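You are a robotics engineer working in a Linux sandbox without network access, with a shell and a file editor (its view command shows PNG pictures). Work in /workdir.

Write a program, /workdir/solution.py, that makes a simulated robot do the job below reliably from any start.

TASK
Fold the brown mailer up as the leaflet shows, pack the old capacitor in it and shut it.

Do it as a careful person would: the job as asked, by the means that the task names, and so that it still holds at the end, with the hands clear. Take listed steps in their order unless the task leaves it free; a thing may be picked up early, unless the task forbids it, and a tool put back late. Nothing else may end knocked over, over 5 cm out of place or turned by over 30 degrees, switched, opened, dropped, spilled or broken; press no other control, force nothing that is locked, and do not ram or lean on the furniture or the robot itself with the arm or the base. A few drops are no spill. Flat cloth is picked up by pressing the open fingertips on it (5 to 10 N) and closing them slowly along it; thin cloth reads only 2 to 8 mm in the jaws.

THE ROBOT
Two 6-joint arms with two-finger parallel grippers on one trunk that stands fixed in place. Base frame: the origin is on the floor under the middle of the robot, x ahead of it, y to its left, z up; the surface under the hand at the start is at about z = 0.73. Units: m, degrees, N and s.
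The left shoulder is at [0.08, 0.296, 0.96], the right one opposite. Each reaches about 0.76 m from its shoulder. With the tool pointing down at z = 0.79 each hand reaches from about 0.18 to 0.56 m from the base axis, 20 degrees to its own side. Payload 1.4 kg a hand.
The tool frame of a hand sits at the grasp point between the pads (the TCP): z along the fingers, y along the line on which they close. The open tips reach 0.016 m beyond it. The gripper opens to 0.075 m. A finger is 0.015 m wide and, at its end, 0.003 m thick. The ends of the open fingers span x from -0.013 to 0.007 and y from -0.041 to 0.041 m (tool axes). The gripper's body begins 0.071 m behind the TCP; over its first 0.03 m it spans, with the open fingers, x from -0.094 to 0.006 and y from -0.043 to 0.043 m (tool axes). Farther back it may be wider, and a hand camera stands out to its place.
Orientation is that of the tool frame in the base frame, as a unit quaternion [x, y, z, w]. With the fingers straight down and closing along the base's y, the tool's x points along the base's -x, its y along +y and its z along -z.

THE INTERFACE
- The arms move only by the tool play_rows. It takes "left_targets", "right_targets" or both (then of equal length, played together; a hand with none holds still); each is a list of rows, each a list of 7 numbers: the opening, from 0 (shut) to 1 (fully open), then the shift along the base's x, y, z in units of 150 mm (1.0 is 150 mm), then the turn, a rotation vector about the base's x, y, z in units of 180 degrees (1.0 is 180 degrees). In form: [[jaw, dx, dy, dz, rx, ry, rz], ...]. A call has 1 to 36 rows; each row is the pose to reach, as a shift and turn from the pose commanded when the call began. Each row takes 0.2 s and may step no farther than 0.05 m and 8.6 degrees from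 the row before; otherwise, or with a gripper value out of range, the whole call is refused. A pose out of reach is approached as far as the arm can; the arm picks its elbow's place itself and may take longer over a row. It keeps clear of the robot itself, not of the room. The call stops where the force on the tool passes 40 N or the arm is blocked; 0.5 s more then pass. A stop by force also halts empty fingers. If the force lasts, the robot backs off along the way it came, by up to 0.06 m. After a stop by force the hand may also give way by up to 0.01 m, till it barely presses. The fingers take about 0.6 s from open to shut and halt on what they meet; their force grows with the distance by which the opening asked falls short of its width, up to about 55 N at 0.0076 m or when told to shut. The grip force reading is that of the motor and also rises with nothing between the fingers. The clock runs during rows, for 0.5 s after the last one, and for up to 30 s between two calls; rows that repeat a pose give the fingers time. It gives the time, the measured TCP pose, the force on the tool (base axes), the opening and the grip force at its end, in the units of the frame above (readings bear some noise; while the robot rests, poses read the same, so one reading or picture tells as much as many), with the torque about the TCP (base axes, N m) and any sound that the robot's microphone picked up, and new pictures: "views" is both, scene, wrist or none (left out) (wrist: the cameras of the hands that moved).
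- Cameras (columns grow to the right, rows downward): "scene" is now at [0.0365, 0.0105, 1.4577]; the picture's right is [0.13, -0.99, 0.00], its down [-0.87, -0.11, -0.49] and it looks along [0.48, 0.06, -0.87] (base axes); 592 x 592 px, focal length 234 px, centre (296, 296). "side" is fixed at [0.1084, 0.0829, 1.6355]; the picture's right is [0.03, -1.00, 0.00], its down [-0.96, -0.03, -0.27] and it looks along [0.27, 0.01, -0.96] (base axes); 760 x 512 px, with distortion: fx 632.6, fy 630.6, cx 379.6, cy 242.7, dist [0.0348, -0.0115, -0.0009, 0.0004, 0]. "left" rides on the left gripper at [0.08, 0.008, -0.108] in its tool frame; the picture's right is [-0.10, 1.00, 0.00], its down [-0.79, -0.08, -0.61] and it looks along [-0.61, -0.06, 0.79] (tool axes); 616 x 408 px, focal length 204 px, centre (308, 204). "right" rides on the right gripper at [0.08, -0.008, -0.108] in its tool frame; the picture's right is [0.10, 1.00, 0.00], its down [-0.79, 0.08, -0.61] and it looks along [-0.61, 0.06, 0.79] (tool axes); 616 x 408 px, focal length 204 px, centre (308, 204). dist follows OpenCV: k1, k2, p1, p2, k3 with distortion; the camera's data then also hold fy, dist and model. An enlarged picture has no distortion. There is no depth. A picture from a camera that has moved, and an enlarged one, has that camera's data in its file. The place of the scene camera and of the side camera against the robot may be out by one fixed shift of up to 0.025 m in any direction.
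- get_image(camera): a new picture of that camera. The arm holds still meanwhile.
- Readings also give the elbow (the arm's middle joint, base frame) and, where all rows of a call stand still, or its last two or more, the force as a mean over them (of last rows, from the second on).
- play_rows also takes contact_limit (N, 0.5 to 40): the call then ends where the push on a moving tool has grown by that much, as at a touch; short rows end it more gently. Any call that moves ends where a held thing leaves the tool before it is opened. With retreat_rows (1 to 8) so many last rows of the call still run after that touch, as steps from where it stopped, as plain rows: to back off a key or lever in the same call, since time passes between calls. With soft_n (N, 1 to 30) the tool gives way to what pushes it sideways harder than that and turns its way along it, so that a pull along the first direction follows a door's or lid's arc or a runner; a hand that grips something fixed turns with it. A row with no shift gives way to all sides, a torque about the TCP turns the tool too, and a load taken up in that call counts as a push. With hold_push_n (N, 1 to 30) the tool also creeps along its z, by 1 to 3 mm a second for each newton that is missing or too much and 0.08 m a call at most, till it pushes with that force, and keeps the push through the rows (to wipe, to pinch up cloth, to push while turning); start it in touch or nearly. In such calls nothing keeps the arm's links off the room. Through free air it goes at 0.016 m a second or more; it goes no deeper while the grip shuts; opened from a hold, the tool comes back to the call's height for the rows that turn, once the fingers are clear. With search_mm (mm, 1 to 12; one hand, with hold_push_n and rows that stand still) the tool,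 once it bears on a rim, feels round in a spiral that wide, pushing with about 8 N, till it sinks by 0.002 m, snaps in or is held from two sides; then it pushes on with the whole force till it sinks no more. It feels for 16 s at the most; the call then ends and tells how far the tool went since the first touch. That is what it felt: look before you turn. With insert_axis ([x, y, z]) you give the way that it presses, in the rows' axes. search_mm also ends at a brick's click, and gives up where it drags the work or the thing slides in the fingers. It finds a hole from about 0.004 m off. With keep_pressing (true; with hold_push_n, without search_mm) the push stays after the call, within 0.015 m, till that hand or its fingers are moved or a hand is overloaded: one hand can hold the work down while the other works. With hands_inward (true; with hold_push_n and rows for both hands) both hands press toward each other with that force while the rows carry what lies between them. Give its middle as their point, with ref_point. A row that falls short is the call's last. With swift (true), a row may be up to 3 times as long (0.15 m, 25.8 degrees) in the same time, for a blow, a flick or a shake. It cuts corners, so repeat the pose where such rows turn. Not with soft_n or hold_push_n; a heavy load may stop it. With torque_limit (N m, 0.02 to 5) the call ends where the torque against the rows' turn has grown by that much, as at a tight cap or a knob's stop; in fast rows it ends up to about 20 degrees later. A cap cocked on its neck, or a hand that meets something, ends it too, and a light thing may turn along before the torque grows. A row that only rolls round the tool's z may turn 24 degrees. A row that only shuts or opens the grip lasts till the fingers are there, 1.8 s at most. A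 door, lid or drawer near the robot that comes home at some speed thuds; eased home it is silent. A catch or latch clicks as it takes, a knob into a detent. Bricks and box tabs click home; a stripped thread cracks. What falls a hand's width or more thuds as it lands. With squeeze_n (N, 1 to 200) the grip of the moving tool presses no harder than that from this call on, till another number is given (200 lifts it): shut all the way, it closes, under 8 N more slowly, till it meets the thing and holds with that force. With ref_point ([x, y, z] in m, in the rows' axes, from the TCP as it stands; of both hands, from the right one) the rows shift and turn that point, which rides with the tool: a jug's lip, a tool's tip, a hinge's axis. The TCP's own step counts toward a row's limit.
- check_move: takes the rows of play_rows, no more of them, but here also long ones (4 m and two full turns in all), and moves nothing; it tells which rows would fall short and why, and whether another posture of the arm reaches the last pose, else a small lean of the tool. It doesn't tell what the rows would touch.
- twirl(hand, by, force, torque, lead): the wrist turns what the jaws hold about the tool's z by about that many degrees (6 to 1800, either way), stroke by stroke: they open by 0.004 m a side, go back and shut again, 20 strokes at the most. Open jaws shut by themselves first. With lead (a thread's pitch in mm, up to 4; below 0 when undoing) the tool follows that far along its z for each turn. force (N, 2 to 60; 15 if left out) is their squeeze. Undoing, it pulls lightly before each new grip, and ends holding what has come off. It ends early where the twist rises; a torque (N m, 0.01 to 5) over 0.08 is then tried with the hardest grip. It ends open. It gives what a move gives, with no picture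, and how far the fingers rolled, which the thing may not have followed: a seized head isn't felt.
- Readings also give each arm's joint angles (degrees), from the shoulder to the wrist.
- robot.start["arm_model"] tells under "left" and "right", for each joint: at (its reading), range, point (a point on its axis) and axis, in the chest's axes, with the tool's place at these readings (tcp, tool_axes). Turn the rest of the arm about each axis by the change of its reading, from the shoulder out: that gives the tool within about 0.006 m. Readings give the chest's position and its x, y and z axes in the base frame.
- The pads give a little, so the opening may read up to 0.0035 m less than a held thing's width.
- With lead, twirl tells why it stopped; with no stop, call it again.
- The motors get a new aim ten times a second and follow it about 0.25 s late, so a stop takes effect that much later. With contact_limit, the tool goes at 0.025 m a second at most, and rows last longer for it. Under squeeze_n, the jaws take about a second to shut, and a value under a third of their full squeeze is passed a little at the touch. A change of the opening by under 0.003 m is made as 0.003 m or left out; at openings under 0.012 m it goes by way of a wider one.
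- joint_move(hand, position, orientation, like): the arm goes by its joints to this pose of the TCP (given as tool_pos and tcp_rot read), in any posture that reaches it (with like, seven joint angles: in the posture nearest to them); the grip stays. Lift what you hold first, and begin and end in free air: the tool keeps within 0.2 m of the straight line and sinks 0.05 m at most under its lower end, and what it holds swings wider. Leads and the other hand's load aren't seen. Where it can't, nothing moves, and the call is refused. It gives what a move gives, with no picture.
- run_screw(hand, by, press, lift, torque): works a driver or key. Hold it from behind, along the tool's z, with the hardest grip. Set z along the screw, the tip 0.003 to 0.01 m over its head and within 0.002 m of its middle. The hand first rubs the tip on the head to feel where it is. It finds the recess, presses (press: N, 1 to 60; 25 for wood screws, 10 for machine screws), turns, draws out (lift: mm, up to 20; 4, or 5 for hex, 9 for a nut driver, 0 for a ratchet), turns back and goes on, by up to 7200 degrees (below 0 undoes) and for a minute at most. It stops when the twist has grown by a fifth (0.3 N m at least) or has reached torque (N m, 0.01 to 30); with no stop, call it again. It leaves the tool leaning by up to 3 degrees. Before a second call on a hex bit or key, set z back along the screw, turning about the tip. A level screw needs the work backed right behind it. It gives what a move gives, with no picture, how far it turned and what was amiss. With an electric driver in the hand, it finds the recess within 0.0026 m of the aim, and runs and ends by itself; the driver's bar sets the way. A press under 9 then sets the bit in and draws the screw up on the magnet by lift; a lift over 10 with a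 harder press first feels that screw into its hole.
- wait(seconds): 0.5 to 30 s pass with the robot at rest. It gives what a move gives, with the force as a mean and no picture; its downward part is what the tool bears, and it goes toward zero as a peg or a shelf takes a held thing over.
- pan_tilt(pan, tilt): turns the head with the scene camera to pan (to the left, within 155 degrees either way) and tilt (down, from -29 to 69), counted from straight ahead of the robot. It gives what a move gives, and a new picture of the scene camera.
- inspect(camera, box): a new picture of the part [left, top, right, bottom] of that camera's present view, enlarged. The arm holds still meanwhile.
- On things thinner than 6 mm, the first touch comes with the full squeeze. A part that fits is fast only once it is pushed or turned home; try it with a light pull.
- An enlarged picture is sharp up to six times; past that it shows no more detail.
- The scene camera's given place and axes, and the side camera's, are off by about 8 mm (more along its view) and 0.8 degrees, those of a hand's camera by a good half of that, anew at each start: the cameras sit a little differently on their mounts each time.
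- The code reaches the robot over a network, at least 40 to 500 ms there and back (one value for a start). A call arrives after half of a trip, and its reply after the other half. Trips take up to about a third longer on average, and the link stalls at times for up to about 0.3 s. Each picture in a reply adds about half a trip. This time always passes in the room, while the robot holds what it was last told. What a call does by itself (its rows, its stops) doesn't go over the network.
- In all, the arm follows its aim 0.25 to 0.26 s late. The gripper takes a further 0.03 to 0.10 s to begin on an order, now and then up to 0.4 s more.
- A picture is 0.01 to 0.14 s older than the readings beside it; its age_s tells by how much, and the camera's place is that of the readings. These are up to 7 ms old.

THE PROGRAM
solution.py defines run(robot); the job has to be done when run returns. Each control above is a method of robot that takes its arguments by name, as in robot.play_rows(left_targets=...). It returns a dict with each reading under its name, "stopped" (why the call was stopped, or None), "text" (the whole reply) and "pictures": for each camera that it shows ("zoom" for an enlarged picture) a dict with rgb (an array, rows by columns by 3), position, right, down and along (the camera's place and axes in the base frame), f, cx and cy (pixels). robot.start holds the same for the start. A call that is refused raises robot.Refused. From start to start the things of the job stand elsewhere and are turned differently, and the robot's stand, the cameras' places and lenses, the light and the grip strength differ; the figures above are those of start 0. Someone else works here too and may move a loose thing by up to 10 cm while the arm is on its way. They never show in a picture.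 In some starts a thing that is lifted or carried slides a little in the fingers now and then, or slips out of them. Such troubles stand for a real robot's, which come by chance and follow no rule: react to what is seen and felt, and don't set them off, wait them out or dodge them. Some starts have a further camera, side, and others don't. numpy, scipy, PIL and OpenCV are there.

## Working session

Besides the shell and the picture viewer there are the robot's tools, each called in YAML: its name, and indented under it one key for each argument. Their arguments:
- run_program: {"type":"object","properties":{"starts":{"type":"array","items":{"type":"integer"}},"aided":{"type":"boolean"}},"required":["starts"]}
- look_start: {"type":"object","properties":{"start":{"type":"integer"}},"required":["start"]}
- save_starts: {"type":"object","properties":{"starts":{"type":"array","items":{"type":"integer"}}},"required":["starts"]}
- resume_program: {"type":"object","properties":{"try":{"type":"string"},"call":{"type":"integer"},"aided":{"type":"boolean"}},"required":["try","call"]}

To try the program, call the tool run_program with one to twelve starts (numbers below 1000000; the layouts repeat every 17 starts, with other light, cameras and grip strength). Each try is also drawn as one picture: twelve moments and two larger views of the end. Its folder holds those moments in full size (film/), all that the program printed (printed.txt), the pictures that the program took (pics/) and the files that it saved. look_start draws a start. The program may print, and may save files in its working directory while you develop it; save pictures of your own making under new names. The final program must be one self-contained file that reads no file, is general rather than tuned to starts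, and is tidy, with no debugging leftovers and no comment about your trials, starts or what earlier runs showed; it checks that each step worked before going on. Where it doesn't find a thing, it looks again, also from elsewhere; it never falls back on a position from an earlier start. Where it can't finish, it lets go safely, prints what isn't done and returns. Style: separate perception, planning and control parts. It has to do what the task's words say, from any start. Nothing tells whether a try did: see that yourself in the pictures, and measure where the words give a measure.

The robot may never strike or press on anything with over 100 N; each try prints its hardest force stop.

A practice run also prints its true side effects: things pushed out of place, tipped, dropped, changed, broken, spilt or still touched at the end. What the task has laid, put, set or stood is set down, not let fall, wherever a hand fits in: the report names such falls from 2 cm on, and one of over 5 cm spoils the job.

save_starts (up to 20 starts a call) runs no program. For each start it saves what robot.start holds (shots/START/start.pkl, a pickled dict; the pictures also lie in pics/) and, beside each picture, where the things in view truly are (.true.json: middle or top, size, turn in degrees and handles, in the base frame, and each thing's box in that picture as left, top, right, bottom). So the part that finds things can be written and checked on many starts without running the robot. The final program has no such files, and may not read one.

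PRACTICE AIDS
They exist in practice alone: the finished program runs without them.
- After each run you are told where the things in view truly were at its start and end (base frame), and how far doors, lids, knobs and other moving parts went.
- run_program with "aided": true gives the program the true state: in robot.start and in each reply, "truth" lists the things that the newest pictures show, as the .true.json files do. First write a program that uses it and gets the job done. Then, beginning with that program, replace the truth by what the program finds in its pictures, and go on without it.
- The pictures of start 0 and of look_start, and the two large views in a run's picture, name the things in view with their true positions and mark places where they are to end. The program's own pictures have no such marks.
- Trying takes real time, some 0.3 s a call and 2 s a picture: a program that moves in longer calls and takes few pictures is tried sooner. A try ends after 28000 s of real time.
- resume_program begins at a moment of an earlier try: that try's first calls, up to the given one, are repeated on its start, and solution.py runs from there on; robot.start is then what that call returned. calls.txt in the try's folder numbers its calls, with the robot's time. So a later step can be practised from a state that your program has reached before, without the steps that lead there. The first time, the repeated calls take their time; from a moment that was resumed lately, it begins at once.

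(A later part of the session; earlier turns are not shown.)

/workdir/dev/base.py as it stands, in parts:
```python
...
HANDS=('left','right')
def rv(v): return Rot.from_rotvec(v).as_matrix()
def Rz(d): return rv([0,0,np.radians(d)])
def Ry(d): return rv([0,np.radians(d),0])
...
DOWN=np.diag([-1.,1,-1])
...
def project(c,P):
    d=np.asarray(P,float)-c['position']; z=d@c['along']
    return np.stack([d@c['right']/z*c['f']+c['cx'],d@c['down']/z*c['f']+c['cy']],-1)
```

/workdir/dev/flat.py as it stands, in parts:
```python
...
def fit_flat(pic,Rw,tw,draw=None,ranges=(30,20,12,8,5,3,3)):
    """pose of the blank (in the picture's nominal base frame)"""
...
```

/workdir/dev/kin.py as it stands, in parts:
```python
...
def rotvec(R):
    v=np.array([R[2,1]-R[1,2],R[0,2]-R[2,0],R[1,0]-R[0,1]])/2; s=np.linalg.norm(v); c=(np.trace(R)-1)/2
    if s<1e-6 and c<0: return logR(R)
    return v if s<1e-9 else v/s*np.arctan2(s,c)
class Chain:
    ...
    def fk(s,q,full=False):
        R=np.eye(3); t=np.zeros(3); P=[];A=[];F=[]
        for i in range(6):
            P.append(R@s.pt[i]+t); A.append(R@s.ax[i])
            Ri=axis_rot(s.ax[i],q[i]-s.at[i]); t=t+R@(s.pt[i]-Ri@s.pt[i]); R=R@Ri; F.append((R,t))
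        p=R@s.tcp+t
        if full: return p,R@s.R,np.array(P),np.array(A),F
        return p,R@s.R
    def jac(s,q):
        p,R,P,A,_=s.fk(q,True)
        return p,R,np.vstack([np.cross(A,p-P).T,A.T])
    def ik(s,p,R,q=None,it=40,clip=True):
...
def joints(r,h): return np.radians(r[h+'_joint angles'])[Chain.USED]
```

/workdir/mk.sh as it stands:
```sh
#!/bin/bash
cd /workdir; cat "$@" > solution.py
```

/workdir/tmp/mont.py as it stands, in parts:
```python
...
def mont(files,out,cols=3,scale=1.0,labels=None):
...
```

View /workdir/tmp/a.png

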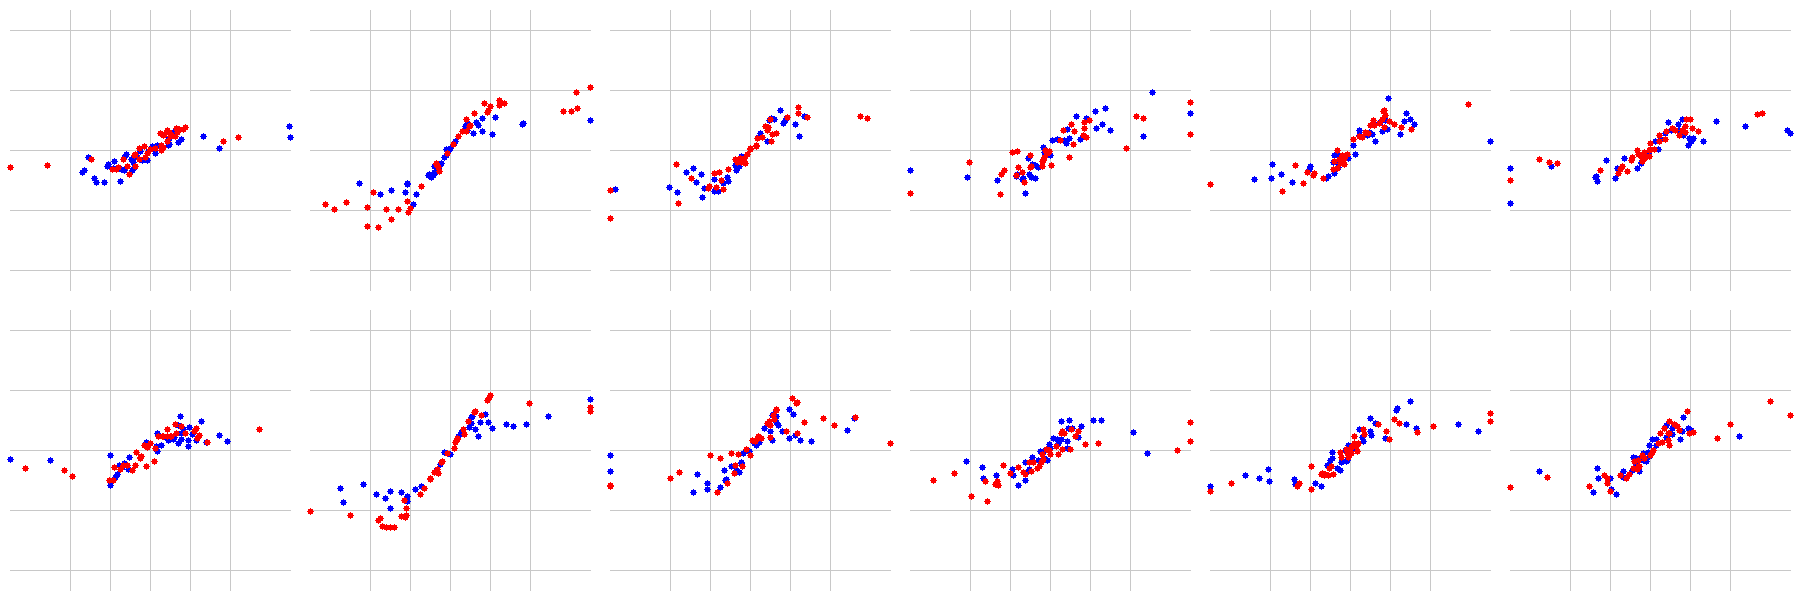

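```bash
cd /workdir; cat > tmp/t5.py <<'E'
exec(open('dev/base.py').read());exec(open('dev/kin.py').read())
np.set_printoptions(precision=2,suppress=True,linewidth=200)
for sid in (12,15):
    st=pickle.load(open(f'shots/{sid}/start.pkl','rb'));L=pickle.load(open(f'runs/005_start{sid}/log.pkl','rb'))
    for h in HANDS:
        K=Chain(st,h);X=[];Y=[];Q=[]
        for i,e in enumerate(L):
            if e['kind']!='img' or e['cam']!=h: continue
            r=L[i-1]['r']; q=joints(r,h); qc,_=K.ik(*e['cmd'][h],q)
            if q[2]<0.9: continue
            J=K.jac(q)[2]; X.append(q-qc); Y.append(J.T@np.r_[r[h+'_mean force'],r[h+'_ft_torque']])
        X=np.array(X);Y=np.array(Y)
        print(sid,h,(X*Y).sum(0)/(X*X).sum(0),[round(float(np.corrcoef(X[:,j],Y[:,j])[0,1]),2) for j in range(6)],np.abs(Y).mean(0))
L=pickle.load(open('runs/006_start12/log.pkl','rb'));K=Chain(pickle.load(open('shots/12/start.pkl','rb')),'left')
for e in L[-11:]:
    r=e['r'];q=joints(r,'left');qc,_=K.ik(*e['cmd']['left'],q);print(np.degrees(q).round(1),np.degrees(q-qc),K.jac(q)[2].T@np.r_[r['left_wrist_force'],r['left_ft_torque']])
E
python3 tmp/t5.py
```

```text
12 left [ 31.99  -9.5   82.86 -54.38  -2.39   2.87] [0.44, -0.24, 0.81, -0.62, -0.1, 0.2] [0.26 0.45 1.16 0.83 0.11 0.09]
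12 right [ 38.41 -10.33  86.31 -24.86  -4.55   5.78] [0.4, -0.31, 0.84, -0.27, -0.24, 0.35] [0.29 0.37 0.99 0.71 0.1  0.11]
15 left [ 35.37  -7.02 113.27 -18.5   -7.22   3.62] [0.61, -0.18, 0.88, -0.29, -0.55, 0.39] [0.25 0.35 0.96 0.61 0.1  0.07]
15 right [ -2.8  -11.13  20.31  -6.98   7.25   2.9 ] [0.04, -0.39, 0.47, -0.25, 0.39, 0.08] [0.27 0.38 0.95 0.71 0.13 0.1 ]
[41.2 61.1 62.2 55.7 89.7  1. ] [-0.1  -3.22  4.51 -2.28 -0.3  -0.3 ] [-0.28 -0.5   0.05  0.39  0.07 -0.04]
[41.2 61.5 62.4 55.  89.7  1. ] [-0.1  -3.32  4.5  -2.28 -0.3  -0.3 ] [-0.52 -0.62 -0.4  -0.04  0.16 -0.08]
[41.1 62.  62.7 54.4 89.7  1. ] [-0.2  -3.34  4.63 -2.19 -0.3  -0.3 ] [-0.25  0.12  1.31  1.38  0.09 -0.03]
[41.2 62.2 62.7 54.  89.7  1. ] [-0.1  -3.67  4.49 -1.92 -0.3  -0.3 ] [ 0.31 -1.79 -0.74  0.24 -0.18  0.03]
[41.2 62.3 62.7 54.  89.7  1. ] [-0.1  -4.11  4.38 -1.26 -0.3  -0.3 ] [-0.42 -1.71  0.37  1.39  0.1  -0.12]
[41.2 62.3 62.7 54.  89.7  1. ] [-0.1  -4.67  4.3  -0.62 -0.3  -0.3 ] [ 0.14 -2.79 -0.79  0.79 -0.11  0.  ]
[41.2 62.3 62.7 54.  89.7  1. ] [-0.1  -5.25  4.25  0.   -0.3  -0.3 ] [-0.08 -3.19 -0.48  1.35 -0.03 -0.02]
[41.2 62.3 62.7 54.  89.7  1. ] [-0.1  -4.34  4.35 -1.01 -0.3  -0.3 ] [ 0.09 -1.92 -0.3   0.82 -0.07  0.01]
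[41.2 62.2 62.7 54.1 89.7  1. ] [-0.1  -3.56  4.52 -1.95 -0.3  -0.3 ] [-0.31 -1.97 -1.35 -0.26  0.09 -0.04]
[41.2 62.2 62.7 54.2 89.7  1. ] [-0.1  -2.72  4.77 -2.94 -0.3  -0.3 ] [-0.28 -0.19  0.74  0.91  0.04 -0.01]
[41.2 62.1 62.6 55.1 89.8  1. ] [-0.1  -2.03  5.   -3.16 -0.2  -0.3 ] [-0.03  0.18  0.06 -0.05  0.05 -0.04]
```

```bash
cd /workdir; python3 - <<'E'
import pickle
L=pickle.load(open('runs/006_start12/log.pkl','rb'))
for e in L[2:5]: print([l for l in e['r']['text'].split('\n') if not l.startswith(('left_','right_','chest','head','time'))],e['r']['stopped'])
E
cat > dev/mot.py <<'E'
TIP=0.016
KP=np.array([80,80,80,10,10,10.])
class Arm:
    def __init__(s,start,h):
        s.h=h; s.K=Chain(start,h); s.off=np.zeros(6); s.q=joints(start,h); s.read(start)
        s.qc=s.q.copy(); s.goal=s.q.copy(); s.jaw=min(1,start[h+'_opening']/0.075); s.slip=np.zeros(6); s.F=np.zeros(3)
    def read(s,r):
        h=s.h
        s.q=s.K.ik(np.array(r[h+'_tool_pos']),Rot.from_quat(r[h+'_tcp_rot']).as_matrix(),joints(r,h),it=3,clip=False)[0]
        s.opening=r[h+'_opening']
    def pose(s,q=None):
        p,R=s.K.fk((s.q if q is None else q)+s.off); return p+R[:,2]*TIP,R
    def solve(s,p,R,q):
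        q,e=s.K.ik(p-R[:,2]*TIP,R,q+s.off); return q-s.off,e
    def band(s,q):
        p=s.K.fk(q)[0]; rad=np.hypot(*(p-s.K.pt[0])[:2])
        return np.radians([0.3,0.6+3*(rad-0.33),0.55,0.45,0.5,0.5]),np.radians([0,-0.12,0,0,0,0])
    def tipjac(s,q):
        p,R,P,A,_=s.K.fk(q+s.off,True); return np.cross(A,p+R[:,2]*TIP-P).T
    def force(s):
        """force the tip exerts, from servo deflection"""
        d,b=s.band(s.q); w=1/(d*KP)
        return np.linalg.lstsq(s.tipjac(s.q).T*w[:,None],(s.qc-s.q-b)*KP*w,rcond=None)[0]
    def commands(s,path):
        out=[]; q=s.goal; slip=s.slip
        for p,R,jaw,F in path:
            q1,e=s.solve(p,R,q)
            if e>0.002: raise RuntimeError(f'{s.h} out of reach {p} {e:.3f} {np.degrees(q1).round()}')
            dq=q1-q; slip=slip+(np.sign(dq)-slip)*np.minimum(1,abs(dq)/np.radians(0.15)); q=q1
            d,b=s.band(q)
            out.append((q,q+b+d*slip+s.tipjac(q).T@F/KP,slip,jaw,F))
        return out
class Bot:
    def __init__(s,robot):
        s.r=robot; s.last=dict(robot.start); s.A={h:Arm(robot.start,h) for h in HANDS}; s.log=[]
        s.FR=np.eye(3); s.Ft=np.zeros(3)
    def note(s,r):
        s.last={**s.last,**r}
        if 'left_tool_pos' in r:
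            for a in s.A.values(): a.read(r)
        return r
    def frame(s,t,yaw): s.FR=Rz(yaw); s.Ft=np.array(t,float)
    def W(s,p): return s.Ft+s.FR@(np.asarray(p,float)/1000)
    def M(s,p): return (np.asarray(p)-s.Ft)@s.FR*1000
    def tip(s,h,goal=False):
        p,R=s.A[h].pose(s.A[h].goal if goal else None); return s.M(p),s.FR.T@R
    def jm(s,h,p,R):
        a=s.A[h]; q,e=a.solve(p,R,a.q); pc,Rc=a.K.fk(q)
        s.note(s.r.joint_move(hand=h,position=[float(x) for x in pc],orientation=[float(x) for x in Rot.from_matrix(Rc).as_quat()]))
        a.qc=q.copy(); a.goal=q.copy(); a.slip=np.zeros(6); a.F=np.zeros(3)
    def send(s,C,**kw):
        n=max(len(v) for v in C.values())
        C={h:v+[v[-1]]*(n-len(v)) for h,v in C.items()}
        for i in range(0,n,36):
            args={}
            for h,v in C.items():
                a=s.A[h]; p0,R0=a.K.fk(a.qc); rows=[]
                for q,qc,slip,jaw,F in v[i:i+36]:
                    p,R=a.K.fk(qc); rows.append([float(jaw)]+[float(x) for x in np.r_[(p-p0)/0.15,rotvec(R@R0.T)/np.pi]])
                args[h+'_targets']=rows
            r=s.note(s.r.play_rows(**args,**kw))
            for h,v in C.items():
                a=s.A[h]; a.goal,a.qc,a.slip,a.jaw,a.F=v[i:i+36][-1]
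                if r['stopped']: a.qc=a.q.copy(); a.goal=a.q.copy(); a.slip=np.zeros(6); a.F=np.zeros(3)
            extra=[l for l in r['text'].split('\n') if not l.startswith(('left_','right_','chest','head','time','left joints','right joints'))]
            if extra or r['stopped']: print('  NOTE',r['stopped'],extra)
            if r['stopped']: break
        return r
    def path(s,h,wps,step=25,ang=6):
        """waypoints (p mm,R,jaw,F) in the work frame; None keeps"""
        a=s.A[h]; cur=s.tip(h,True)+(a.jaw,s.FR.T@a.F); out=[]
        for w in wps:
            w=tuple(w)+(None,)*(4-len(w))
            nx=[c if x is None else x for c,x in zip(cur,w)]; nx[0]=np.asarray(nx[0],float); nx[3]=np.asarray(nx[3],float)
            v=rotvec(nx[1]@cur[1].T)
            n=int(max(1,np.ceil(np.linalg.norm(nx[0]-cur[0])/step),np.ceil(np.degrees(np.linalg.norm(v))/ang),np.ceil(np.linalg.norm(nx[3]-cur[3])/1.5)))
            for k in range(1,n+1):
                t=k/n; out.append((s.W(cur[0]+(nx[0]-cur[0])*t),s.FR@rv(v*t)@cur[1],nx[2],s.FR@(cur[3]+(nx[3]-cur[3])*t)))
            cur=nx
        return a.commands(out)
    def go(s,h,*wps,step=25,ang=6,**kw): return s.send({h:s.path(h,wps,step,ang)},**kw)
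    def go2(s,L,R,step=25,ang=6,**kw): return s.send({'left':s.path('left',L,step,ang),'right':s.path('right',R,step,ang)},**kw)
    def settle(s,h,tol=1.0,n=3):
        a=s.A[h]
        for _ in range(n):
            if np.linalg.norm(a.pose()[0]-a.pose(a.goal)[0])*1000<tol: break
            e=a.goal-a.q; d,b=a.band(a.goal); move=abs(e)>np.radians(0.08)
            lag=a.qc-a.q
            qc=np.where(move,np.where(lag*e>0.4*d*abs(e),a.qc+e,a.goal+b+0.8*d*np.sign(e)),a.qc)
            s.send({h:[(a.goal,qc,np.clip((qc-a.goal-b)/d,-1,1),a.jaw,a.F)]})
    def truth(s):
        return {t['name'].replace('brown mailer','').strip():t for t in s.last['truth']}
    def show(s,tag,h=None,keys=None):
        T=s.truth(); o=tag
        if h:
            p=s.tip(h)[0]; o+=f' tip {p.round(1)} err {(p-s.tip(h,True)[0]).round(1)} F {(s.FR.T@s.A[h].force()).round(1)}'
        o+=' | '+' '.join(f"{''.join(w[0] for w in n.split())}={t['now']:.0f}" for n,t in sorted(T.items()) if 'now' in t and abs(t['now'])>0.6)
        if '' in T: o+=f" | box {s.M(T['']['centre']).round()} {T['']['yaw']} tilt {T['']['tilt']}"
        print(o)
    def look(s,size=150,c=(0,0,30),cam='scene'):
        pic=s.r.start['pictures'][cam] if not hasattr(s,'scene') else s.scene
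        u=project(pic,s.W(c)); w=size*pic['f']/750
        return s.note(s.r.inspect(camera=cam,box=[int(u[0]-w),int(u[1]-w),int(u[0]+w),int(u[1]+w)]))
def tool(heading,tilt,roll=0):
    """fingers lean `tilt` from straight down so that they point toward `heading` (deg in the work frame); roll 0: camera behind/below, 180: above"""
    return Rz(heading)@Ry(-tilt)@DOWN@Rz(roll)
E
cat > dev/e5.py <<'E'
def setup(robot):
    B=Bot(robot); B.A['left'].off=np.radians([-0.07,0.64,-0.34,0.25,0.56,-0.46]); B.A['right'].off=np.radians([0.07,-1.03,2.23,-3.0,-0.2,3.0])
    B.frame([0.408,-0.046,0.730],-96.2)
    B.jm('left',np.array([0.33,0.15,0.92]),DOWN); B.jm('right',np.array([0.33,-0.28,0.92]),DOWN)
    return B
def run(robot):
    B=setup(robot)
    Rl=tool(50,25,-40)
    B.go('left',([-20,0,40],Rl,0)); B.show('L above','left'); B.settle('left'); B.show('L settled','left')
    B.go('left',([-20,0,3],),step=8); B.show('L down','left')
    B.go('left',(None,None,None,[0,0,-8])); B.show('L press','left')
    Rr=tool(180,45,-90)
    B.go('right',([215,0,40],Rr,0)); B.show('R above','right'); B.settle('right'); B.show('R settled','right')
    B.go('right',([212,0,0],),(None,None,None,[0,0,-1.5]),step=8); B.show('R down','right')
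    for x in (205,200,195,190,185,180,170,160):
        B.go('right',([x,0,0],),step=3); B.show('push','right')
    B.look(250); B.note(robot.get_image(camera='right'))
    for z in (5,10,15,20,30,40):
        B.go('right',([160,0,z],),step=3); B.look(250); B.show('lift','right')
E
./mk.sh dev/base.py dev/kin.py dev/mot.py dev/e5.py
cat > tmp/t6.py <<'E'
exec(open('solution.py').read())
st=pickle.load(open('shots/12/start.pkl','rb'))
class R: start=st
B=Bot(R);B.frame([0.408,-0.046,0.730],-96.2)
for h,p,Rs in (('left',[-20,0,3],[tool(50,25,r) for r in (-90,-40,0,40,90)]),('right',[210,0,0],[tool(180,45,r) for r in (-90,0,90)])):
    for R in Rs:
        q,e=B.A[h].solve(B.W(p),B.FR@R,B.A[h].q);print(h,np.degrees(q).round(),round(e,4),R[:,0].round(2))
E
python3 tmp/t6.py
```

```text
['left hand out of reach, approached as far as the arm can: row 3 (row 3: joint 4 at its end (1 is at the shoulder); short by 0.007 m and 0.0 degrees)', "left joints allow a turn about the tool's z of: [120.0, -120.0]"] None
["left joints allow a turn about the tool's z of: [120.0, -120.0]"] None
["left joints allow a turn about the tool's z of: [0.0, 0.0]"] None
left [ 36.  44. 107.   5.  86.  81.] 0.0 [ 0.77 -0.64 -0.  ]
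left [39. 46. 98. 11. 87. 33.] 0.0 [ 0.05 -0.95 -0.32]
left [43. 47. 95. 13. 89. -3.] 0.0 [-0.58 -0.69 -0.42]
left [ 46.  46.  99.  10.  90. -40.] 0.0 [-0.94 -0.12 -0.32]
left [ 49.  43. 108.   3.  91. -88.] 0.0 [-0.77  0.64 -0.  ]
right [ -13.   33.  138.   16.   45. -118.] 0.257 [ 0.  1. -0.]
right [ -9.  37. 122.  24.  45. -94.] 0.0 [ 0.71 -0.   -0.71]
right [-14.  50. 106.  32.  46. -11.] 0.0 [ 0. -1. -0.]
```

```bash
cd /workdir; sed -i 's/tool(180,45,-90)/tool(180,45,90)/; s/tool(50,25,-40)/tool(50,25,0)/' dev/e5.py; sed -i "s/'left joints','right joints'/'left joints','right joints'/" dev/mot.py; ./mk.sh dev/base.py dev/kin.py dev/mot.py dev/e5.py
```

```text
(no output)
```

run_program:
  starts: [12]
  aided: true

```text
start 12: the program ran to its end; ended at 43 s after 35 calls; force stops 0; side effects: return box is still touched; picture: runs/008_start12/film.png
truly, at the start (base frame, m): brown mailer middle [0.408, -0.046, 0.731], turned -96.0 degrees; old capacitor middle [0.505, -0.298, 0.746], turned -76.0 degrees; brown mailer inside top [0.412, -0.046, 0.733], turned -96.0 degrees; brown mailer left front ear middle [0.343, 0.076, 0.731], turned to -0.0 degrees (shut 90.0, open 0.0); brown mailer left outer wall middle [0.421, 0.073, 0.731], turned to -0.0 degrees (shut 90.0, open 0.0); brown mailer front wall middle [0.329, -0.037, 0.731], turned to 0.0 degrees (shut 90.0, open 0.0); brown mailer left wall top middle [0.424, 0.101, 0.731], turned to 0.0 degrees (shut 90.0, open 0.0); brown mailer left inner wall middle [0.427, 0.129, 0.731], turned to 0.0 degrees (shut 90.0, open 0.0); brown mailer left back ear middle [0.498, 0.059, 0.731], turned to 0.0 degrees (shut 90.0, open 0.0); brown mailer right inner wall middle [0.389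, -0.221, 0.731], turned to 0.0 degrees (shut 90.0, open 0.0); brown mailer right front ear middle [0.318, -0.15, 0.731], turned to -0.0 degrees (shut 90.0, open 0.0); brown mailer right wall top middle [0.392, -0.193, 0.731], turned to 0.0 degrees (shut 90.0, open 0.0); brown mailer back wall middle [0.487, -0.054, 0.731], turned to -0.0 degrees (shut 90.0, open 0.0); brown mailer right outer wall middle [0.395, -0.164, 0.731], turned to -0.0 degrees (shut 90.0, open 0.0); brown mailer right back ear middle [0.473, -0.167, 0.731], turned to 0.0 degrees (shut 90.0, open 0.0); brown mailer left lid wing middle [0.577, 0.037, 0.731], turned to 0.0 degrees (shut 90.0, open 0.0)
truly, at the end (base frame, m): brown mailer middle [0.41, -0.031, 0.731], turned -96.0 degrees; old capacitor middle [0.505, -0.298, 0.746], turned -76.0 degrees; brown mailer inside top [0.414, -0.031, 0.733], turned -96.0 degrees; brown mailer right inner wall middle [0.393, -0.206, 0.732], turned to 0.0 degrees (shut 90.0, open 0.0); brown mailer right wall top middle [0.395, -0.178, 0.732], turned to -0.0 degrees (shut 90.0, open 0.0); brown mailer front wall middle [0.331, -0.023, 0.732], turned to 0.0 degrees (shut 90.0, open 0.0); brown mailer right outer wall middle [0.398, -0.149, 0.732], turned to 0.0 degrees (shut 90.0, open 0.0); brown mailer back wall middle [0.489, -0.039, 0.732], turned to 0.0 degrees (shut 90.0, open 0.0); brown mailer left outer wall middle [0.422, 0.088, 0.732], turned to 0.1 degrees (shut 90.0, open 0.0); brown mailer right front ear middle [0.321, -0.136, 0.732], turned to 0.0 degrees (shut 90.0, open 0.0); brown mailer left front ear middle [0.343, 0.09, 0.732], turned to 0.0 degrees (shut 90.0, open 0.0); brown mailer right back ear middle [0.477, -0.151, 0.732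], turned to 0.0 degrees (shut 90.0, open 0.0); brown mailer left back ear middle [0.499, 0.074, 0.732], turned to 0.0 degrees (shut 90.0, open 0.0); brown mailer left wall top middle [0.425, 0.116, 0.732], turned to -0.0 degrees (shut 90.0, open 0.0); brown mailer left inner wall middle [0.427, 0.144, 0.732], turned to -0.0 degrees (shut 90.0, open 0.0); brown mailer lid middle [0.567, -0.046, 0.732], turned to -0.0 degrees (shut 90.0, open 0.0)
truly, parts that move: brown mailer left front ear turns from 90 (shut) to 0 (open) degrees: -0 at the start, -0 to -0 on the way, 0 at the end; brown mailer left outer wall turns from 90 (shut) to 0 (open) degrees: -0 at the start, -0 to 0.1 on the way, 0.1 at the end; brown mailer front wall turns from 90 (shut) to 0 (open) degrees: 0 at the start, 0 to 0 on the way, 0 at the end; brown mailer left wall top turns from 90 (shut) to 0 (open) degrees: 0 at the start, 0 to 0 on the way, -0 at the end; brown mailer left inner wall turns from 90 (shut) to 0 (open) degrees: 0 at the start, 0 to 0 on the way, -0 at the end; brown mailer left back ear turns from 90 (shut) to 0 (open) degrees: 0 at the start, 0 to 0 on the way, 0 at the end; brown mailer right inner wall turns from 90 (shut) to 0 (open) degrees: 0 at the start, 0 to 0.1 on the way, 0 at the end; brown mailer right front ear turns from 90 (shut) to 0 (open) degrees: -0 at the start, -0 to -0 on the way, 0 at the end
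L above tip [-19.1  -2.3  38.8] err [ 0.9 -2.3 -1.2] F [ 0.6  0.1 -0.2] |  | box [0. 0. 1.] -96.0 tilt 0
L settled tip [-21.1  -0.7  39.3] err [-1.1 -0.7 -0.7] F [-0.  -0.1  1.1] |  | box [0. 0. 1.] -96.0 tilt 0
L down tip [-22.3  -2.6   3.9] err [-2.3 -2.6  0.9] F [ 1.5  1.8 -5.5] |  | box [0. 0. 1.] -96.0 tilt 0
L press tip [-22.5  -4.2   2.1] err [-2.5 -4.2 -0.9] F [  1.1   1.5 -12.4] |  | box [0. 0. 1.] -96.0 tilt 0
R above tip [214.9   1.8  41.4] err [-0.1  1.8  1.4] F [0.7 0.3 1.1] |  | box [0. 0. 1.] -96.0 tilt 0
R settled tip [215.4  -1.7  38.3] err [ 0.4 -1.7 -1.7] F [ 1.2 -0.   0.9] |  | box [0. 0. 1.] -96.0 tilt 0
R down tip [212.1   0.2  -0.4] err [ 0.1  0.2 -0.4] F [-1.1  0.  -2.4] |  | box [0. 0. 1.] -96.0 tilt 0
push tip [210.5   0.7  -0.4] err [ 5.5  0.7 -0.4] F [-3.8  0.5 -4.2] |  | box [0. 0. 1.] -96.0 tilt 0
push tip [207.4   2.1  -0.5] err [ 7.4  2.1 -0.5] F [-4.7  0.5 -4.8] |  | box [0. 0. 1.] -96.0 tilt 0
push tip [202.8   3.1  -0.5] err [ 7.8  3.1 -0.5] F [-4.6  0.1 -4.3] |  | box [0. 0. 1.] -96.0 tilt 0
push tip [198.5   4.2  -0.4] err [ 8.5  4.2 -0.4] F [-5.   0.2 -4.4] |  | box [0. 0. 1.] -96.0 tilt 0
push tip [195.    4.7  -0.4] err [10.   4.7 -0.4] F [-5.7  0.3 -4.9] |  | box [0. 0. 1.] -96.0 tilt 0
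push tip [194.5   4.6  -0.4] err [14.5  4.6 -0.4] F [-7.9  0.1 -6.6] |  | box [0. 0. 1.] -96.0 tilt 0
push tip [191.8   6.8  -0.5] err [21.8  6.8 -0.5] F [-11.1   0.6  -8.5] |  | box [-3. -0.  1.] -96.0 tilt 0
push tip [181.8  10.7  -0.4] err [21.8 10.7 -0.4] F [-10.9   0.2  -8.1] |  | box [-13.   1.   1.] -96.0 tilt 0
lift tip [179.5   5.2  -0.3] err [19.5  5.2 -5.3] F [-8.6 -0.7 -5.5] |  | box [-15.   0.   1.] -96.0 tilt 0
lift tip [179.4   3.3  -0.1] err [ 19.4   3.3 -10.1] F [-7.2 -0.8 -3. ] |  | box [-15.   0.   1.] -96.0 tilt 0
lift tip [176.2   2.2   3.2] err [ 16.2   2.2 -11.8] F [-5.3 -0.8 -1. ] |  | box [-15.   0.   1.] -96.0 tilt 0
lift tip [162.8  -4.5  11.8] err [ 2.8 -4.5 -8.2] F [-0.1 -0.   1.5] |  | box [-15.   0.   1.] -96.0 tilt 0
lift tip [162.2  -4.8  21.2] err [ 2.2 -4.8 -8.8] F [0.3 0.  1.8] |  | box [-15.   0.   1.] -96.0 tilt 0
lift tip [162.2  -6.8  30.7] err [ 2.2 -6.8 -9.3] F [0.4 0.6 2. ] |  | box [-15.   0.   1.] -96.0 tilt 0
```

```bash
cd /workdir; cat > v.sh <<'E'
#!/bin/bash
# v.sh cols scale idx...   montage of the newest run's pictures (idx into sorted non-start pictures)
cd /workdir; rm -f tmp/a.png; python3 - "$@" <<'P'
import sys,glob,os;sys.path.insert(0,'tmp');from mont import mont
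d=os.environ.get('RUN') or sorted(glob.glob('runs/*'),key=os.path.getmtime)[-1]
F=[f for f in sorted(glob.glob(d+'/pics/*.png'),key=lambda f:int(os.path.basename(f).split('_')[0])) if '/000_' not in f]
print(d,len(F))
I=[int(a) for a in sys.argv[3:]] or range(len(F))
mont([F[i] for i in I],'tmp/a.png',int(sys.argv[1]),float(sys.argv[2]))
P
E
chmod +x v.sh; ./v.sh 2 1 0 1
```

```text
runs/008_start12 8
```

View /workdir/tmp/a.png

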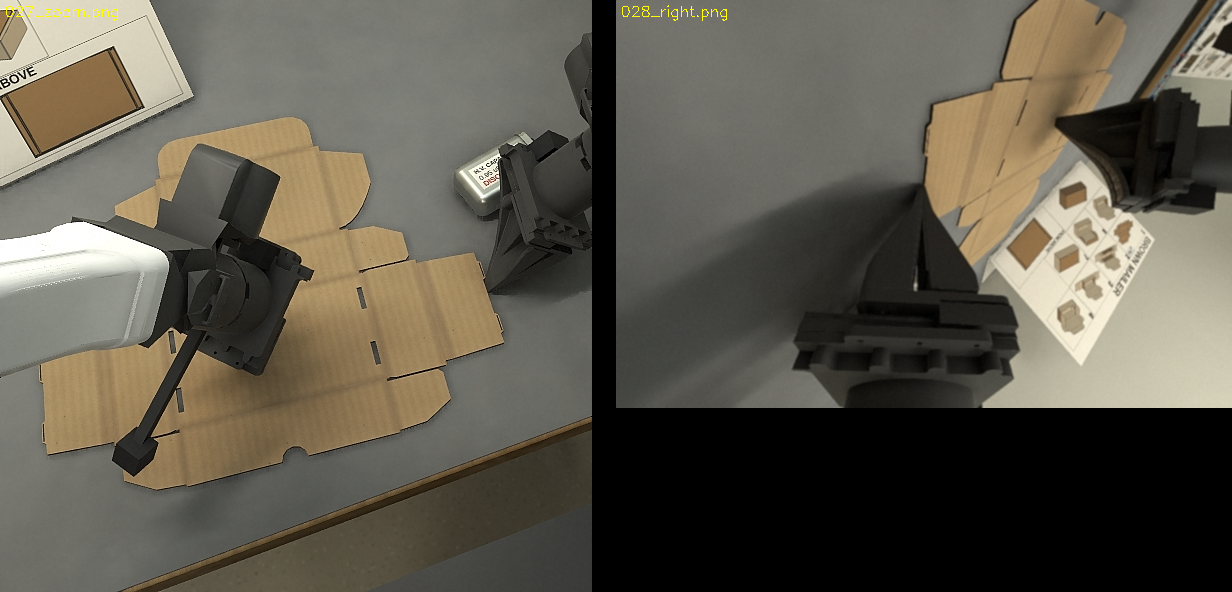

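```bash
cd /workdir; python3 - <<'E'
s=open('dev/mot.py').read()
s=s.replace("s.slip=np.zeros(6); s.F=np.zeros(3)\n    def read","s.slip=np.zeros(6); s.F=np.zeros(3); s.pt=np.array([0,0,TIP])\n    def read")
s=s.replace("p+R[:,2]*TIP","p+R@s.pt").replace("p-R[:,2]*TIP","p-R@s.pt")
s=s.replace("    def frame(s","    def point(s,h,x=0,y=0,z=16): s.A[h].pt=np.array([x,y,z])/1000\n    def frame(s")
open('dev/mot.py','w').write(s)
E
cat > dev/e5.py <<'E'
def setup(robot):
    B=Bot(robot); B.A['left'].off=np.radians([-0.07,0.64,-0.34,0.25,0.56,-0.46]); B.A['right'].off=np.radians([0.07,-1.03,2.23,-3.0,-0.2,3.0])
    B.frame([0.408,-0.046,0.730],-96.2)
    B.jm('left',np.array([0.33,0.15,0.92]),DOWN); B.jm('right',np.array([0.33,-0.28,0.92]),DOWN)
    return B
Z=[0,0,0]
def run(robot):
    B=setup(robot)
    Rl=tool(50,25,0)
    B.go('left',([-20,0,40],Rl,0))
    B.go('left',([-20,0,4],),(None,None,None,[0,0,-12]),step=8); B.show('L press','left')
    B.point('right',0,-38.7)
    for al in (20,40,58):
        print('alpha',al)
        Rr=tool(180,al,90); x0=B.M(B.truth()['']['centre'])[0]+201
        B.go('right',([x0+15,0,30],Rr,1,Z))
        B.go('right',([x0+8,0,0],),(None,None,None,[0,0,-0.7]),step=8); B.show('R down','right')
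        B.go('right',([x0,0,0],),(None,None,None,[-3.5,0,-0.7]),step=3); B.show('push','right')
        B.note(robot.inspect(camera='right',box=[150,130,350,260]))
        for z,dx,fz in ((1,0,0.5),(3,0,1),(8,1,1),(15,2,1),(25,5,1)):
            B.go('right',([x0-dx,0,z],None,None,[-3,0,fz]),step=3); B.show('lift','right')
        B.look(250); B.show('top','right')
        B.go('right',([x0+30,0,30],None,None,Z)); B.look(250); B.show('released')
E
./mk.sh dev/base.py dev/kin.py dev/mot.py dev/e5.py
```

```text
(no output)
```

run_program:
  starts: [12]
  aided: true

```text
start 12: the program ran to its end; ended at 53 s after 40 calls; force stops 0; side effects: return box is still touched; picture: runs/009_start12/film.png
truly, at the start (base frame, m): brown mailer middle [0.408, -0.046, 0.731], turned -96.0 degrees; old capacitor middle [0.505, -0.298, 0.746], turned -76.0 degrees; brown mailer inside top [0.412, -0.046, 0.733], turned -96.0 degrees; brown mailer left front ear middle [0.343, 0.076, 0.731], turned to -0.0 degrees (shut 90.0, open 0.0); brown mailer left outer wall middle [0.421, 0.073, 0.731], turned to -0.0 degrees (shut 90.0, open 0.0); brown mailer front wall middle [0.329, -0.037, 0.731], turned to 0.0 degrees (shut 90.0, open 0.0); brown mailer left wall top middle [0.424, 0.101, 0.731], turned to 0.0 degrees (shut 90.0, open 0.0); brown mailer left inner wall middle [0.427, 0.129, 0.731], turned to 0.0 degrees (shut 90.0, open 0.0); brown mailer left back ear middle [0.498, 0.059, 0.731], turned to 0.0 degrees (shut 90.0, open 0.0); brown mailer right inner wall middle [0.389, -0.221, 0.731], turned to 0.0 degrees (shut 90.0, open 0.0); brown mailer right front ear middle [0.318, -0.15, 0.731], turned to -0.0 degrees (shut 90.0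, open 0.0); brown mailer right wall top middle [0.392, -0.193, 0.731], turned to 0.0 degrees (shut 90.0, open 0.0); brown mailer back wall middle [0.487, -0.054, 0.731], turned to -0.0 degrees (shut 90.0, open 0.0); brown mailer right outer wall middle [0.395, -0.164, 0.731], turned to -0.0 degrees (shut 90.0, open 0.0); brown mailer right back ear middle [0.473, -0.167, 0.731], turned to 0.0 degrees (shut 90.0, open 0.0); brown mailer left lid wing middle [0.577, 0.037, 0.731], turned to 0.0 degrees (shut 90.0, open 0.0)
truly, at the end (base frame, m): brown mailer middle [0.408, -0.046, 0.731], turned -96.0 degrees; old capacitor middle [0.505, -0.298, 0.746], turned -76.0 degrees; brown mailer inside top [0.412, -0.046, 0.733], turned -96.0 degrees; brown mailer front wall middle [0.329, -0.037, 0.731], turned to 0.0 degrees (shut 90.0, open 0.0); brown mailer right inner wall middle [0.389, -0.221, 0.732], turned to -0.0 degrees (shut 90.0, open 0.0); brown mailer back wall middle [0.487, -0.054, 0.731], turned to 0.0 degrees (shut 90.0, open 0.0); brown mailer left outer wall middle [0.421, 0.073, 0.731], turned to 0.0 degrees (shut 90.0, open 0.0); brown mailer right wall top middle [0.392, -0.193, 0.732], turned to -0.0 degrees (shut 90.0, open 0.0); brown mailer left front ear middle [0.343, 0.076, 0.731], turned to 0.0 degrees (shut 90.0, open 0.0); brown mailer left back ear middle [0.498, 0.058, 0.731], turned to 0.0 degrees (shut 90.0, open 0.0); brown mailer left wall top middle [0.424, 0.101, 0.731], turned to -0.0 degrees (shut 90.0, open 0.0); brown mailer right outer wall middle [0.395, -0.164, 0.732], turned to 0.0 degrees (shut 90.0, open 0.0); brown mailer left inner wall middle [0.427, 0.129, 0.731], turned to -0.0 degrees (shut 90.0, open 0.0);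 brown mailer right front ear middle [0.318, -0.15, 0.732], turned to 0.0 degrees (shut 90.0, open 0.0); brown mailer right back ear middle [0.473, -0.167, 0.731], turned to 0.0 degrees (shut 90.0, open 0.0); brown mailer lid middle [0.565, -0.063, 0.731], turned to -0.0 degrees (shut 90.0, open 0.0)
truly, parts that move: brown mailer left front ear turns from 90 (shut) to 0 (open) degrees: -0 at the start, -0 to -0 on the way, 0 at the end; brown mailer left outer wall turns from 90 (shut) to 0 (open) degrees: -0 at the start, -0 to -0 on the way, 0 at the end; brown mailer front wall turns from 90 (shut) to 0 (open) degrees: 0 at the start, 0 to 0 on the way, 0 at the end; brown mailer left wall top turns from 90 (shut) to 0 (open) degrees: 0 at the start, 0 to 0 on the way, -0 at the end; brown mailer left inner wall turns from 90 (shut) to 0 (open) degrees: 0 at the start, 0 to 0 on the way, -0 at the end; brown mailer left back ear turns from 90 (shut) to 0 (open) degrees: 0 at the start, 0 to 0 on the way, 0 at the end; brown mailer right inner wall turns from 90 (shut) to 0 (open) degrees: 0 at the start, 0 to 0 on the way, -0 at the end; brown mailer right front ear turns from 90 (shut) to 0 (open) degrees: -0 at the start, -0 to -0 on the way, 0 at the end
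[-4.9  2.5 -1. ] F [-3.  -0.2 -1. ] |  | box [0. 0. 1.] -96.0 tilt 0
lift tip [192.5  -0.8   2.2] err [-8.5 -0.8  1.2] F [-1.1  0.3  2.3] |  | box [0. 0. 1.] -96.0 tilt 0
lift tip [188.3   0.2   5.9] err [-12.7   0.2   2.9] F [-0.4  0.3  3.2] |  | box [0. 0. 1.] -96.0 tilt 0
lift tip [186.5   1.3  10.6] err [-13.5   1.4   2.6] F [-0.2  0.3  3.3] |  | box [0. 0. 1.] -96.0 tilt 0
lift tip [186.6   0.8  17.1] err [-12.4   0.8   2.1] F [-0.3  0.3  3.2] |  | box [0. 0. 1.] -96.0 tilt 0
lift tip [183.9   2.3  28.2] err [-12.2   2.3   3.2] F [-0.6  0.3  2.2] |  | box [0. 0. 1.] -96.0 tilt 0
top tip [183.9   2.3  28.2] err [-12.2   2.3   3.2] F [-0.6  0.3  2.2] |  | box [0. 0. 1.] -96.0 tilt 0
released |  | box [0. 0. 1.] -96.0 tilt 0
alpha 40
R down tip [208.2  -0.4  -0.5] err [-0.8 -0.4 -0.5] F [-1.2 -0.5 -2.3] |  | box [0. 0. 1.] -96.0 tilt 0
push tip [195.1  -1.7   0.1] err [-5.9 -1.7  0.1] F [-2.4 -0.1  0.6] |  | box [0. 0. 1.] -96.0 tilt 0
lift tip [194.2  -4.7   1.5] err [-6.8 -4.7  0.5] F [-1.4 -0.2  1.9] |  | box [0. 0. 1.] -96.0 tilt 0
lift tip [188.4  -7.1   6.6] err [-12.6  -7.1   3.6] F [0.1 0.2 2.7] |  | box [0. 0. 1.] -96.0 tilt 0
lift tip [187.7  -7.3  11.8] err [-12.3  -7.3   3.8] F [-0.2  0.3  2.1] |  | box [0. 0. 1.] -96.0 tilt 0
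lift tip [186.1  -5.2  20.2] err [-12.9  -5.2   5.2] F [-0.2  0.3  1.5] |  | box [0. 0. 1.] -96.0 tilt 0
lift tip [183.   -2.1  30. ] err [-13.  -2.   5.] F [-0.   0.1  1.7] |  | box [0. 0. 1.] -96.0 tilt 0
top tip [183.   -2.1  30. ] err [-13.  -2.   5.] F [-0.   0.1  1.7] |  | box [0. 0. 1.] -96.0 tilt 0
released |  | box [0. 0. 1.] -96.0 tilt 0
alpha 58
R down tip [207.4   0.    0. ] err [-1.6  0.   0. ] F [-1.   0.  -1.3] |  | box [0. 0. 1.] -96.0 tilt 0
push tip [190.7  -1.4   5.3] err [-10.3  -1.4   5.3] F [-0.8 -0.2 -0. ] |  | box [0. 0. 1.] -96.0 tilt 0
lift tip [189.   -6.8   9.1] err [-12.   -6.8   8.1] F [-0.2  0.2  0.6] |  | box [0. 0. 1.] -96.0 tilt 0
lift tip [188.6  -6.8  10.4] err [-12.4  -6.7   7.4] F [-0.2  0.   0.6] |  | box [0. 0. 1.] -96.0 tilt 0
lift tip [187.9  -7.4  15.6] err [-12.1  -7.4   7.6] F [-0.5  0.2  0.4] |  | box [0. 0. 1.] -96.0 tilt 0
lift tip [187.5  -5.2  22.3] err [-11.5  -5.2   7.3] F [-0.7  0.2  0.3] |  | box [0. 0. 1.] -96.0 tilt 0
lift tip [184.5  -5.3  32.2] err [-11.5  -5.3   7.2] F [-0.5 -0.1  0.6] |  | box [0. 0. 1.] -96.0 tilt 0
top tip [184.5  -5.3  32.2] err [-11.5  -5.3   7.2] F [-0.5 -0.1  0.6] |  | box [0. 0. 1.] -96.0 tilt 0
released |  | box [0. 0. 1.] -96.0 tilt 0
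```

```bash
cd /workdir; head -5 runs/009_start12/printed.txt; ./v.sh 3 0.8 0 3 6 1 4 7
```

```text
L press tip [-20.1  -4.2   1.8] err [-0.1 -4.2 -2.2] F [  1.1   0.9 -15.8] |  | box [0. 0. 1.] -96.0 tilt 0
alpha 20
R down tip [208.2  -1.7  -1.7] err [-0.8 -1.7 -1.7] F [-0.6 -0.3 -2.6] |  | box [0. 0. 1.] -96.0 tilt 0
push tip [196.1   2.5  -1. ] err [-4.9  2.5 -1. ] F [-3.  -0.2 -1. ] |  | box [0. 0. 1.] -96.0 tilt 0
lift tip [192.5  -0.8   2.2] err [-8.5 -0.8  1.2] F [-1.1  0.3  2.3] |  | box [0. 0. 1.] -96.0 tilt 0
runs/009_start12 9
```

View /workdir/tmp/a.png

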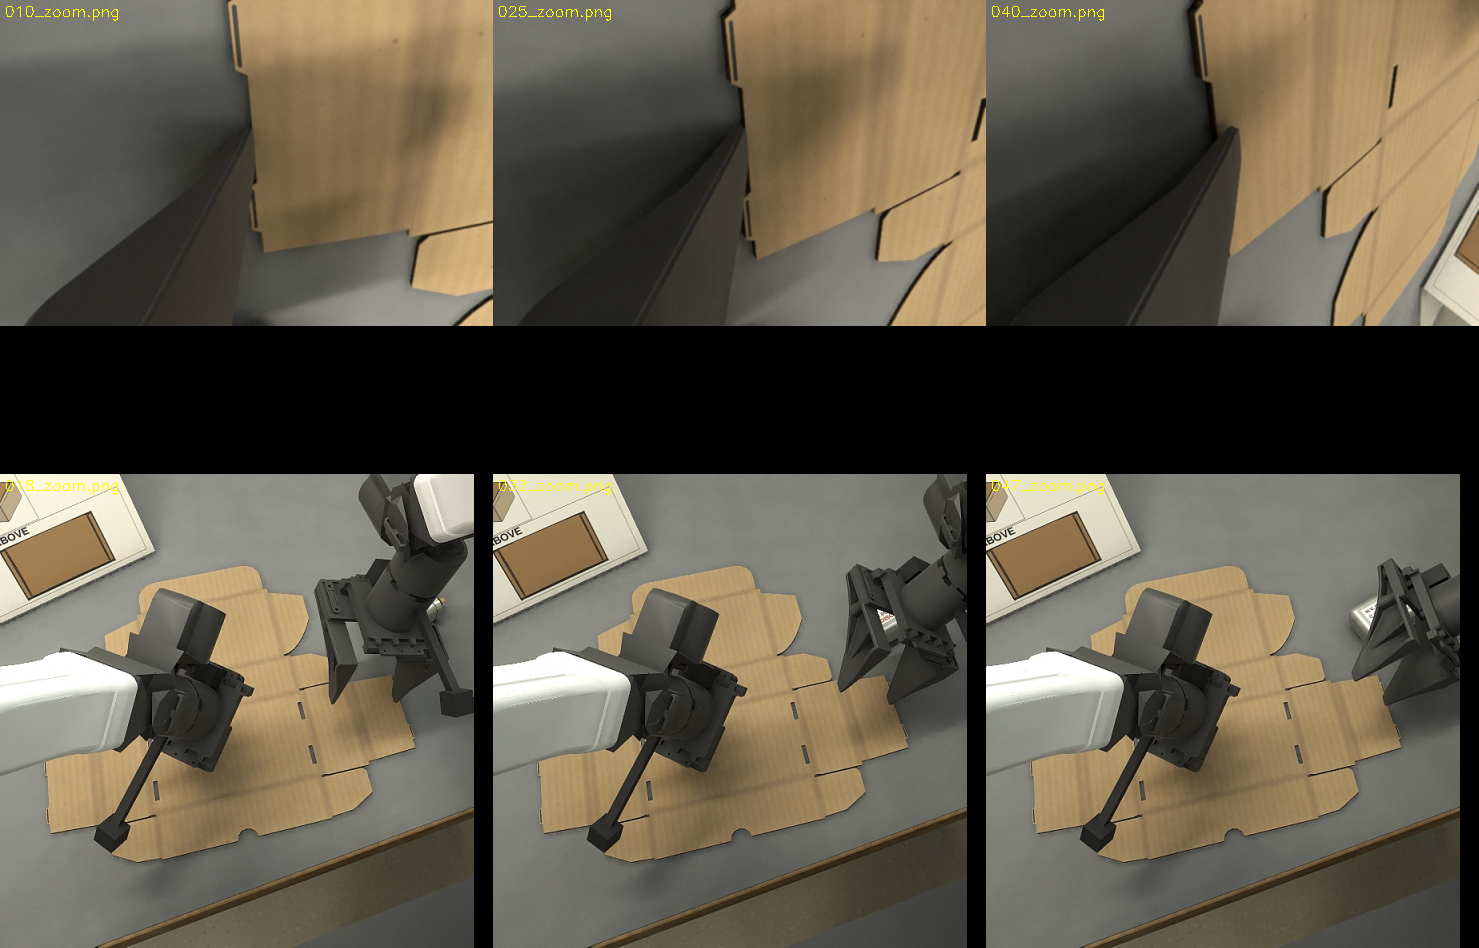

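```bash
cd /workdir; cat > dev/setup12.py <<'E'
def setup(robot):
    B=Bot(robot); B.A['left'].off=np.radians([-0.07,0.64,-0.34,0.25,0.56,-0.46]); B.A['right'].off=np.radians([0.07,-1.03,2.23,-3.0,-0.2,3.0])
    B.frame([0.408,-0.046,0.730],-96.2)
    B.jm('left',np.array([0.33,0.15,0.92]),DOWN); B.jm('right',np.array([0.33,-0.28,0.92]),DOWN)
    return B
Z=[0,0,0]
CAM={'left':([2.95,-6.21,-1.76],[0.23,-0.43,0.15]),'right':([4.05,1.96,-2.36],[0.1,0.16,0.04])}
def seen_tip(B,h):
    pic=B.note(B.r.get_image(camera=h))['pictures'][h]; a=B.A[h]
    R0=B.FR;t0=B.Ft+[0,0,0.0015]
    p,R=a.K.fk(a.q); p1,R1=a.K.fk(a.q+a.off); DR=R1@R.T
    Rw,tw,n,sd=fit_flat(pic,DR.T@R0,DR.T@(t0-p1)+p,ranges=(15,10,6,4,3,3))
    DR=R0@Rw.T; pt=DR@(p-tw)+t0; Rt=DR@R@rv(-np.radians(CAM[h][1])); pt=pt-Rt@np.array(CAM[h][0])/1000
    q,_=a.K.ik(pt,Rt,a.q)
    return B.M(pt+Rt@a.pt).round(1),int(n),np.degrees(q-a.q-a.off).round(1)
E
cat > dev/e5.py <<'E'
def run(robot):
    B=setup(robot)
    Rl=tool(50,25,0)
    B.go('left',([-20,0,40],Rl,0))
    B.go('left',([-20,0,4],),(None,None,None,[0,0,-12]),step=8)
    B.point('right',0,-38.7)
    def sh(t):
        s=seen_tip(B,'right'); B.show(t+f' {s}','right')
    for al in (0,15):
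        print('alpha',al)
        Rr=tool(180,al,90); x0=B.M(B.truth()['']['centre'])[0]+201
        B.go('right',([x0+15,0,30],Rr,1,Z)); sh('air')
        B.go('right',([x0+8,0,0],),(None,None,None,[0,0,-1.5]),step=8); sh('down')
        B.go('right',([x0-4,0,0],),(None,None,None,[-5,0,-1.5]),step=3); sh('push')
        for z in (2,4,6,8,10,12,15,20):
            B.go('right',([x0-4,0,z],None,None,[-5,0,-1]),step=1); sh('lift')
        B.go('right',([x0+30,0,30],None,None,Z)); B.look(250); B.show('released')
E
sed -i "s/={t\['now'\]:.0f}/={t['now']:.1f}/; s/abs(t\['now'\])>0.6/abs(t['now'])>0.15/" dev/mot.py
./mk.sh dev/base.py dev/kin.py dev/flat.py dev/mot.py dev/setup12.py dev/e5.py
```

```text
(no output)
```

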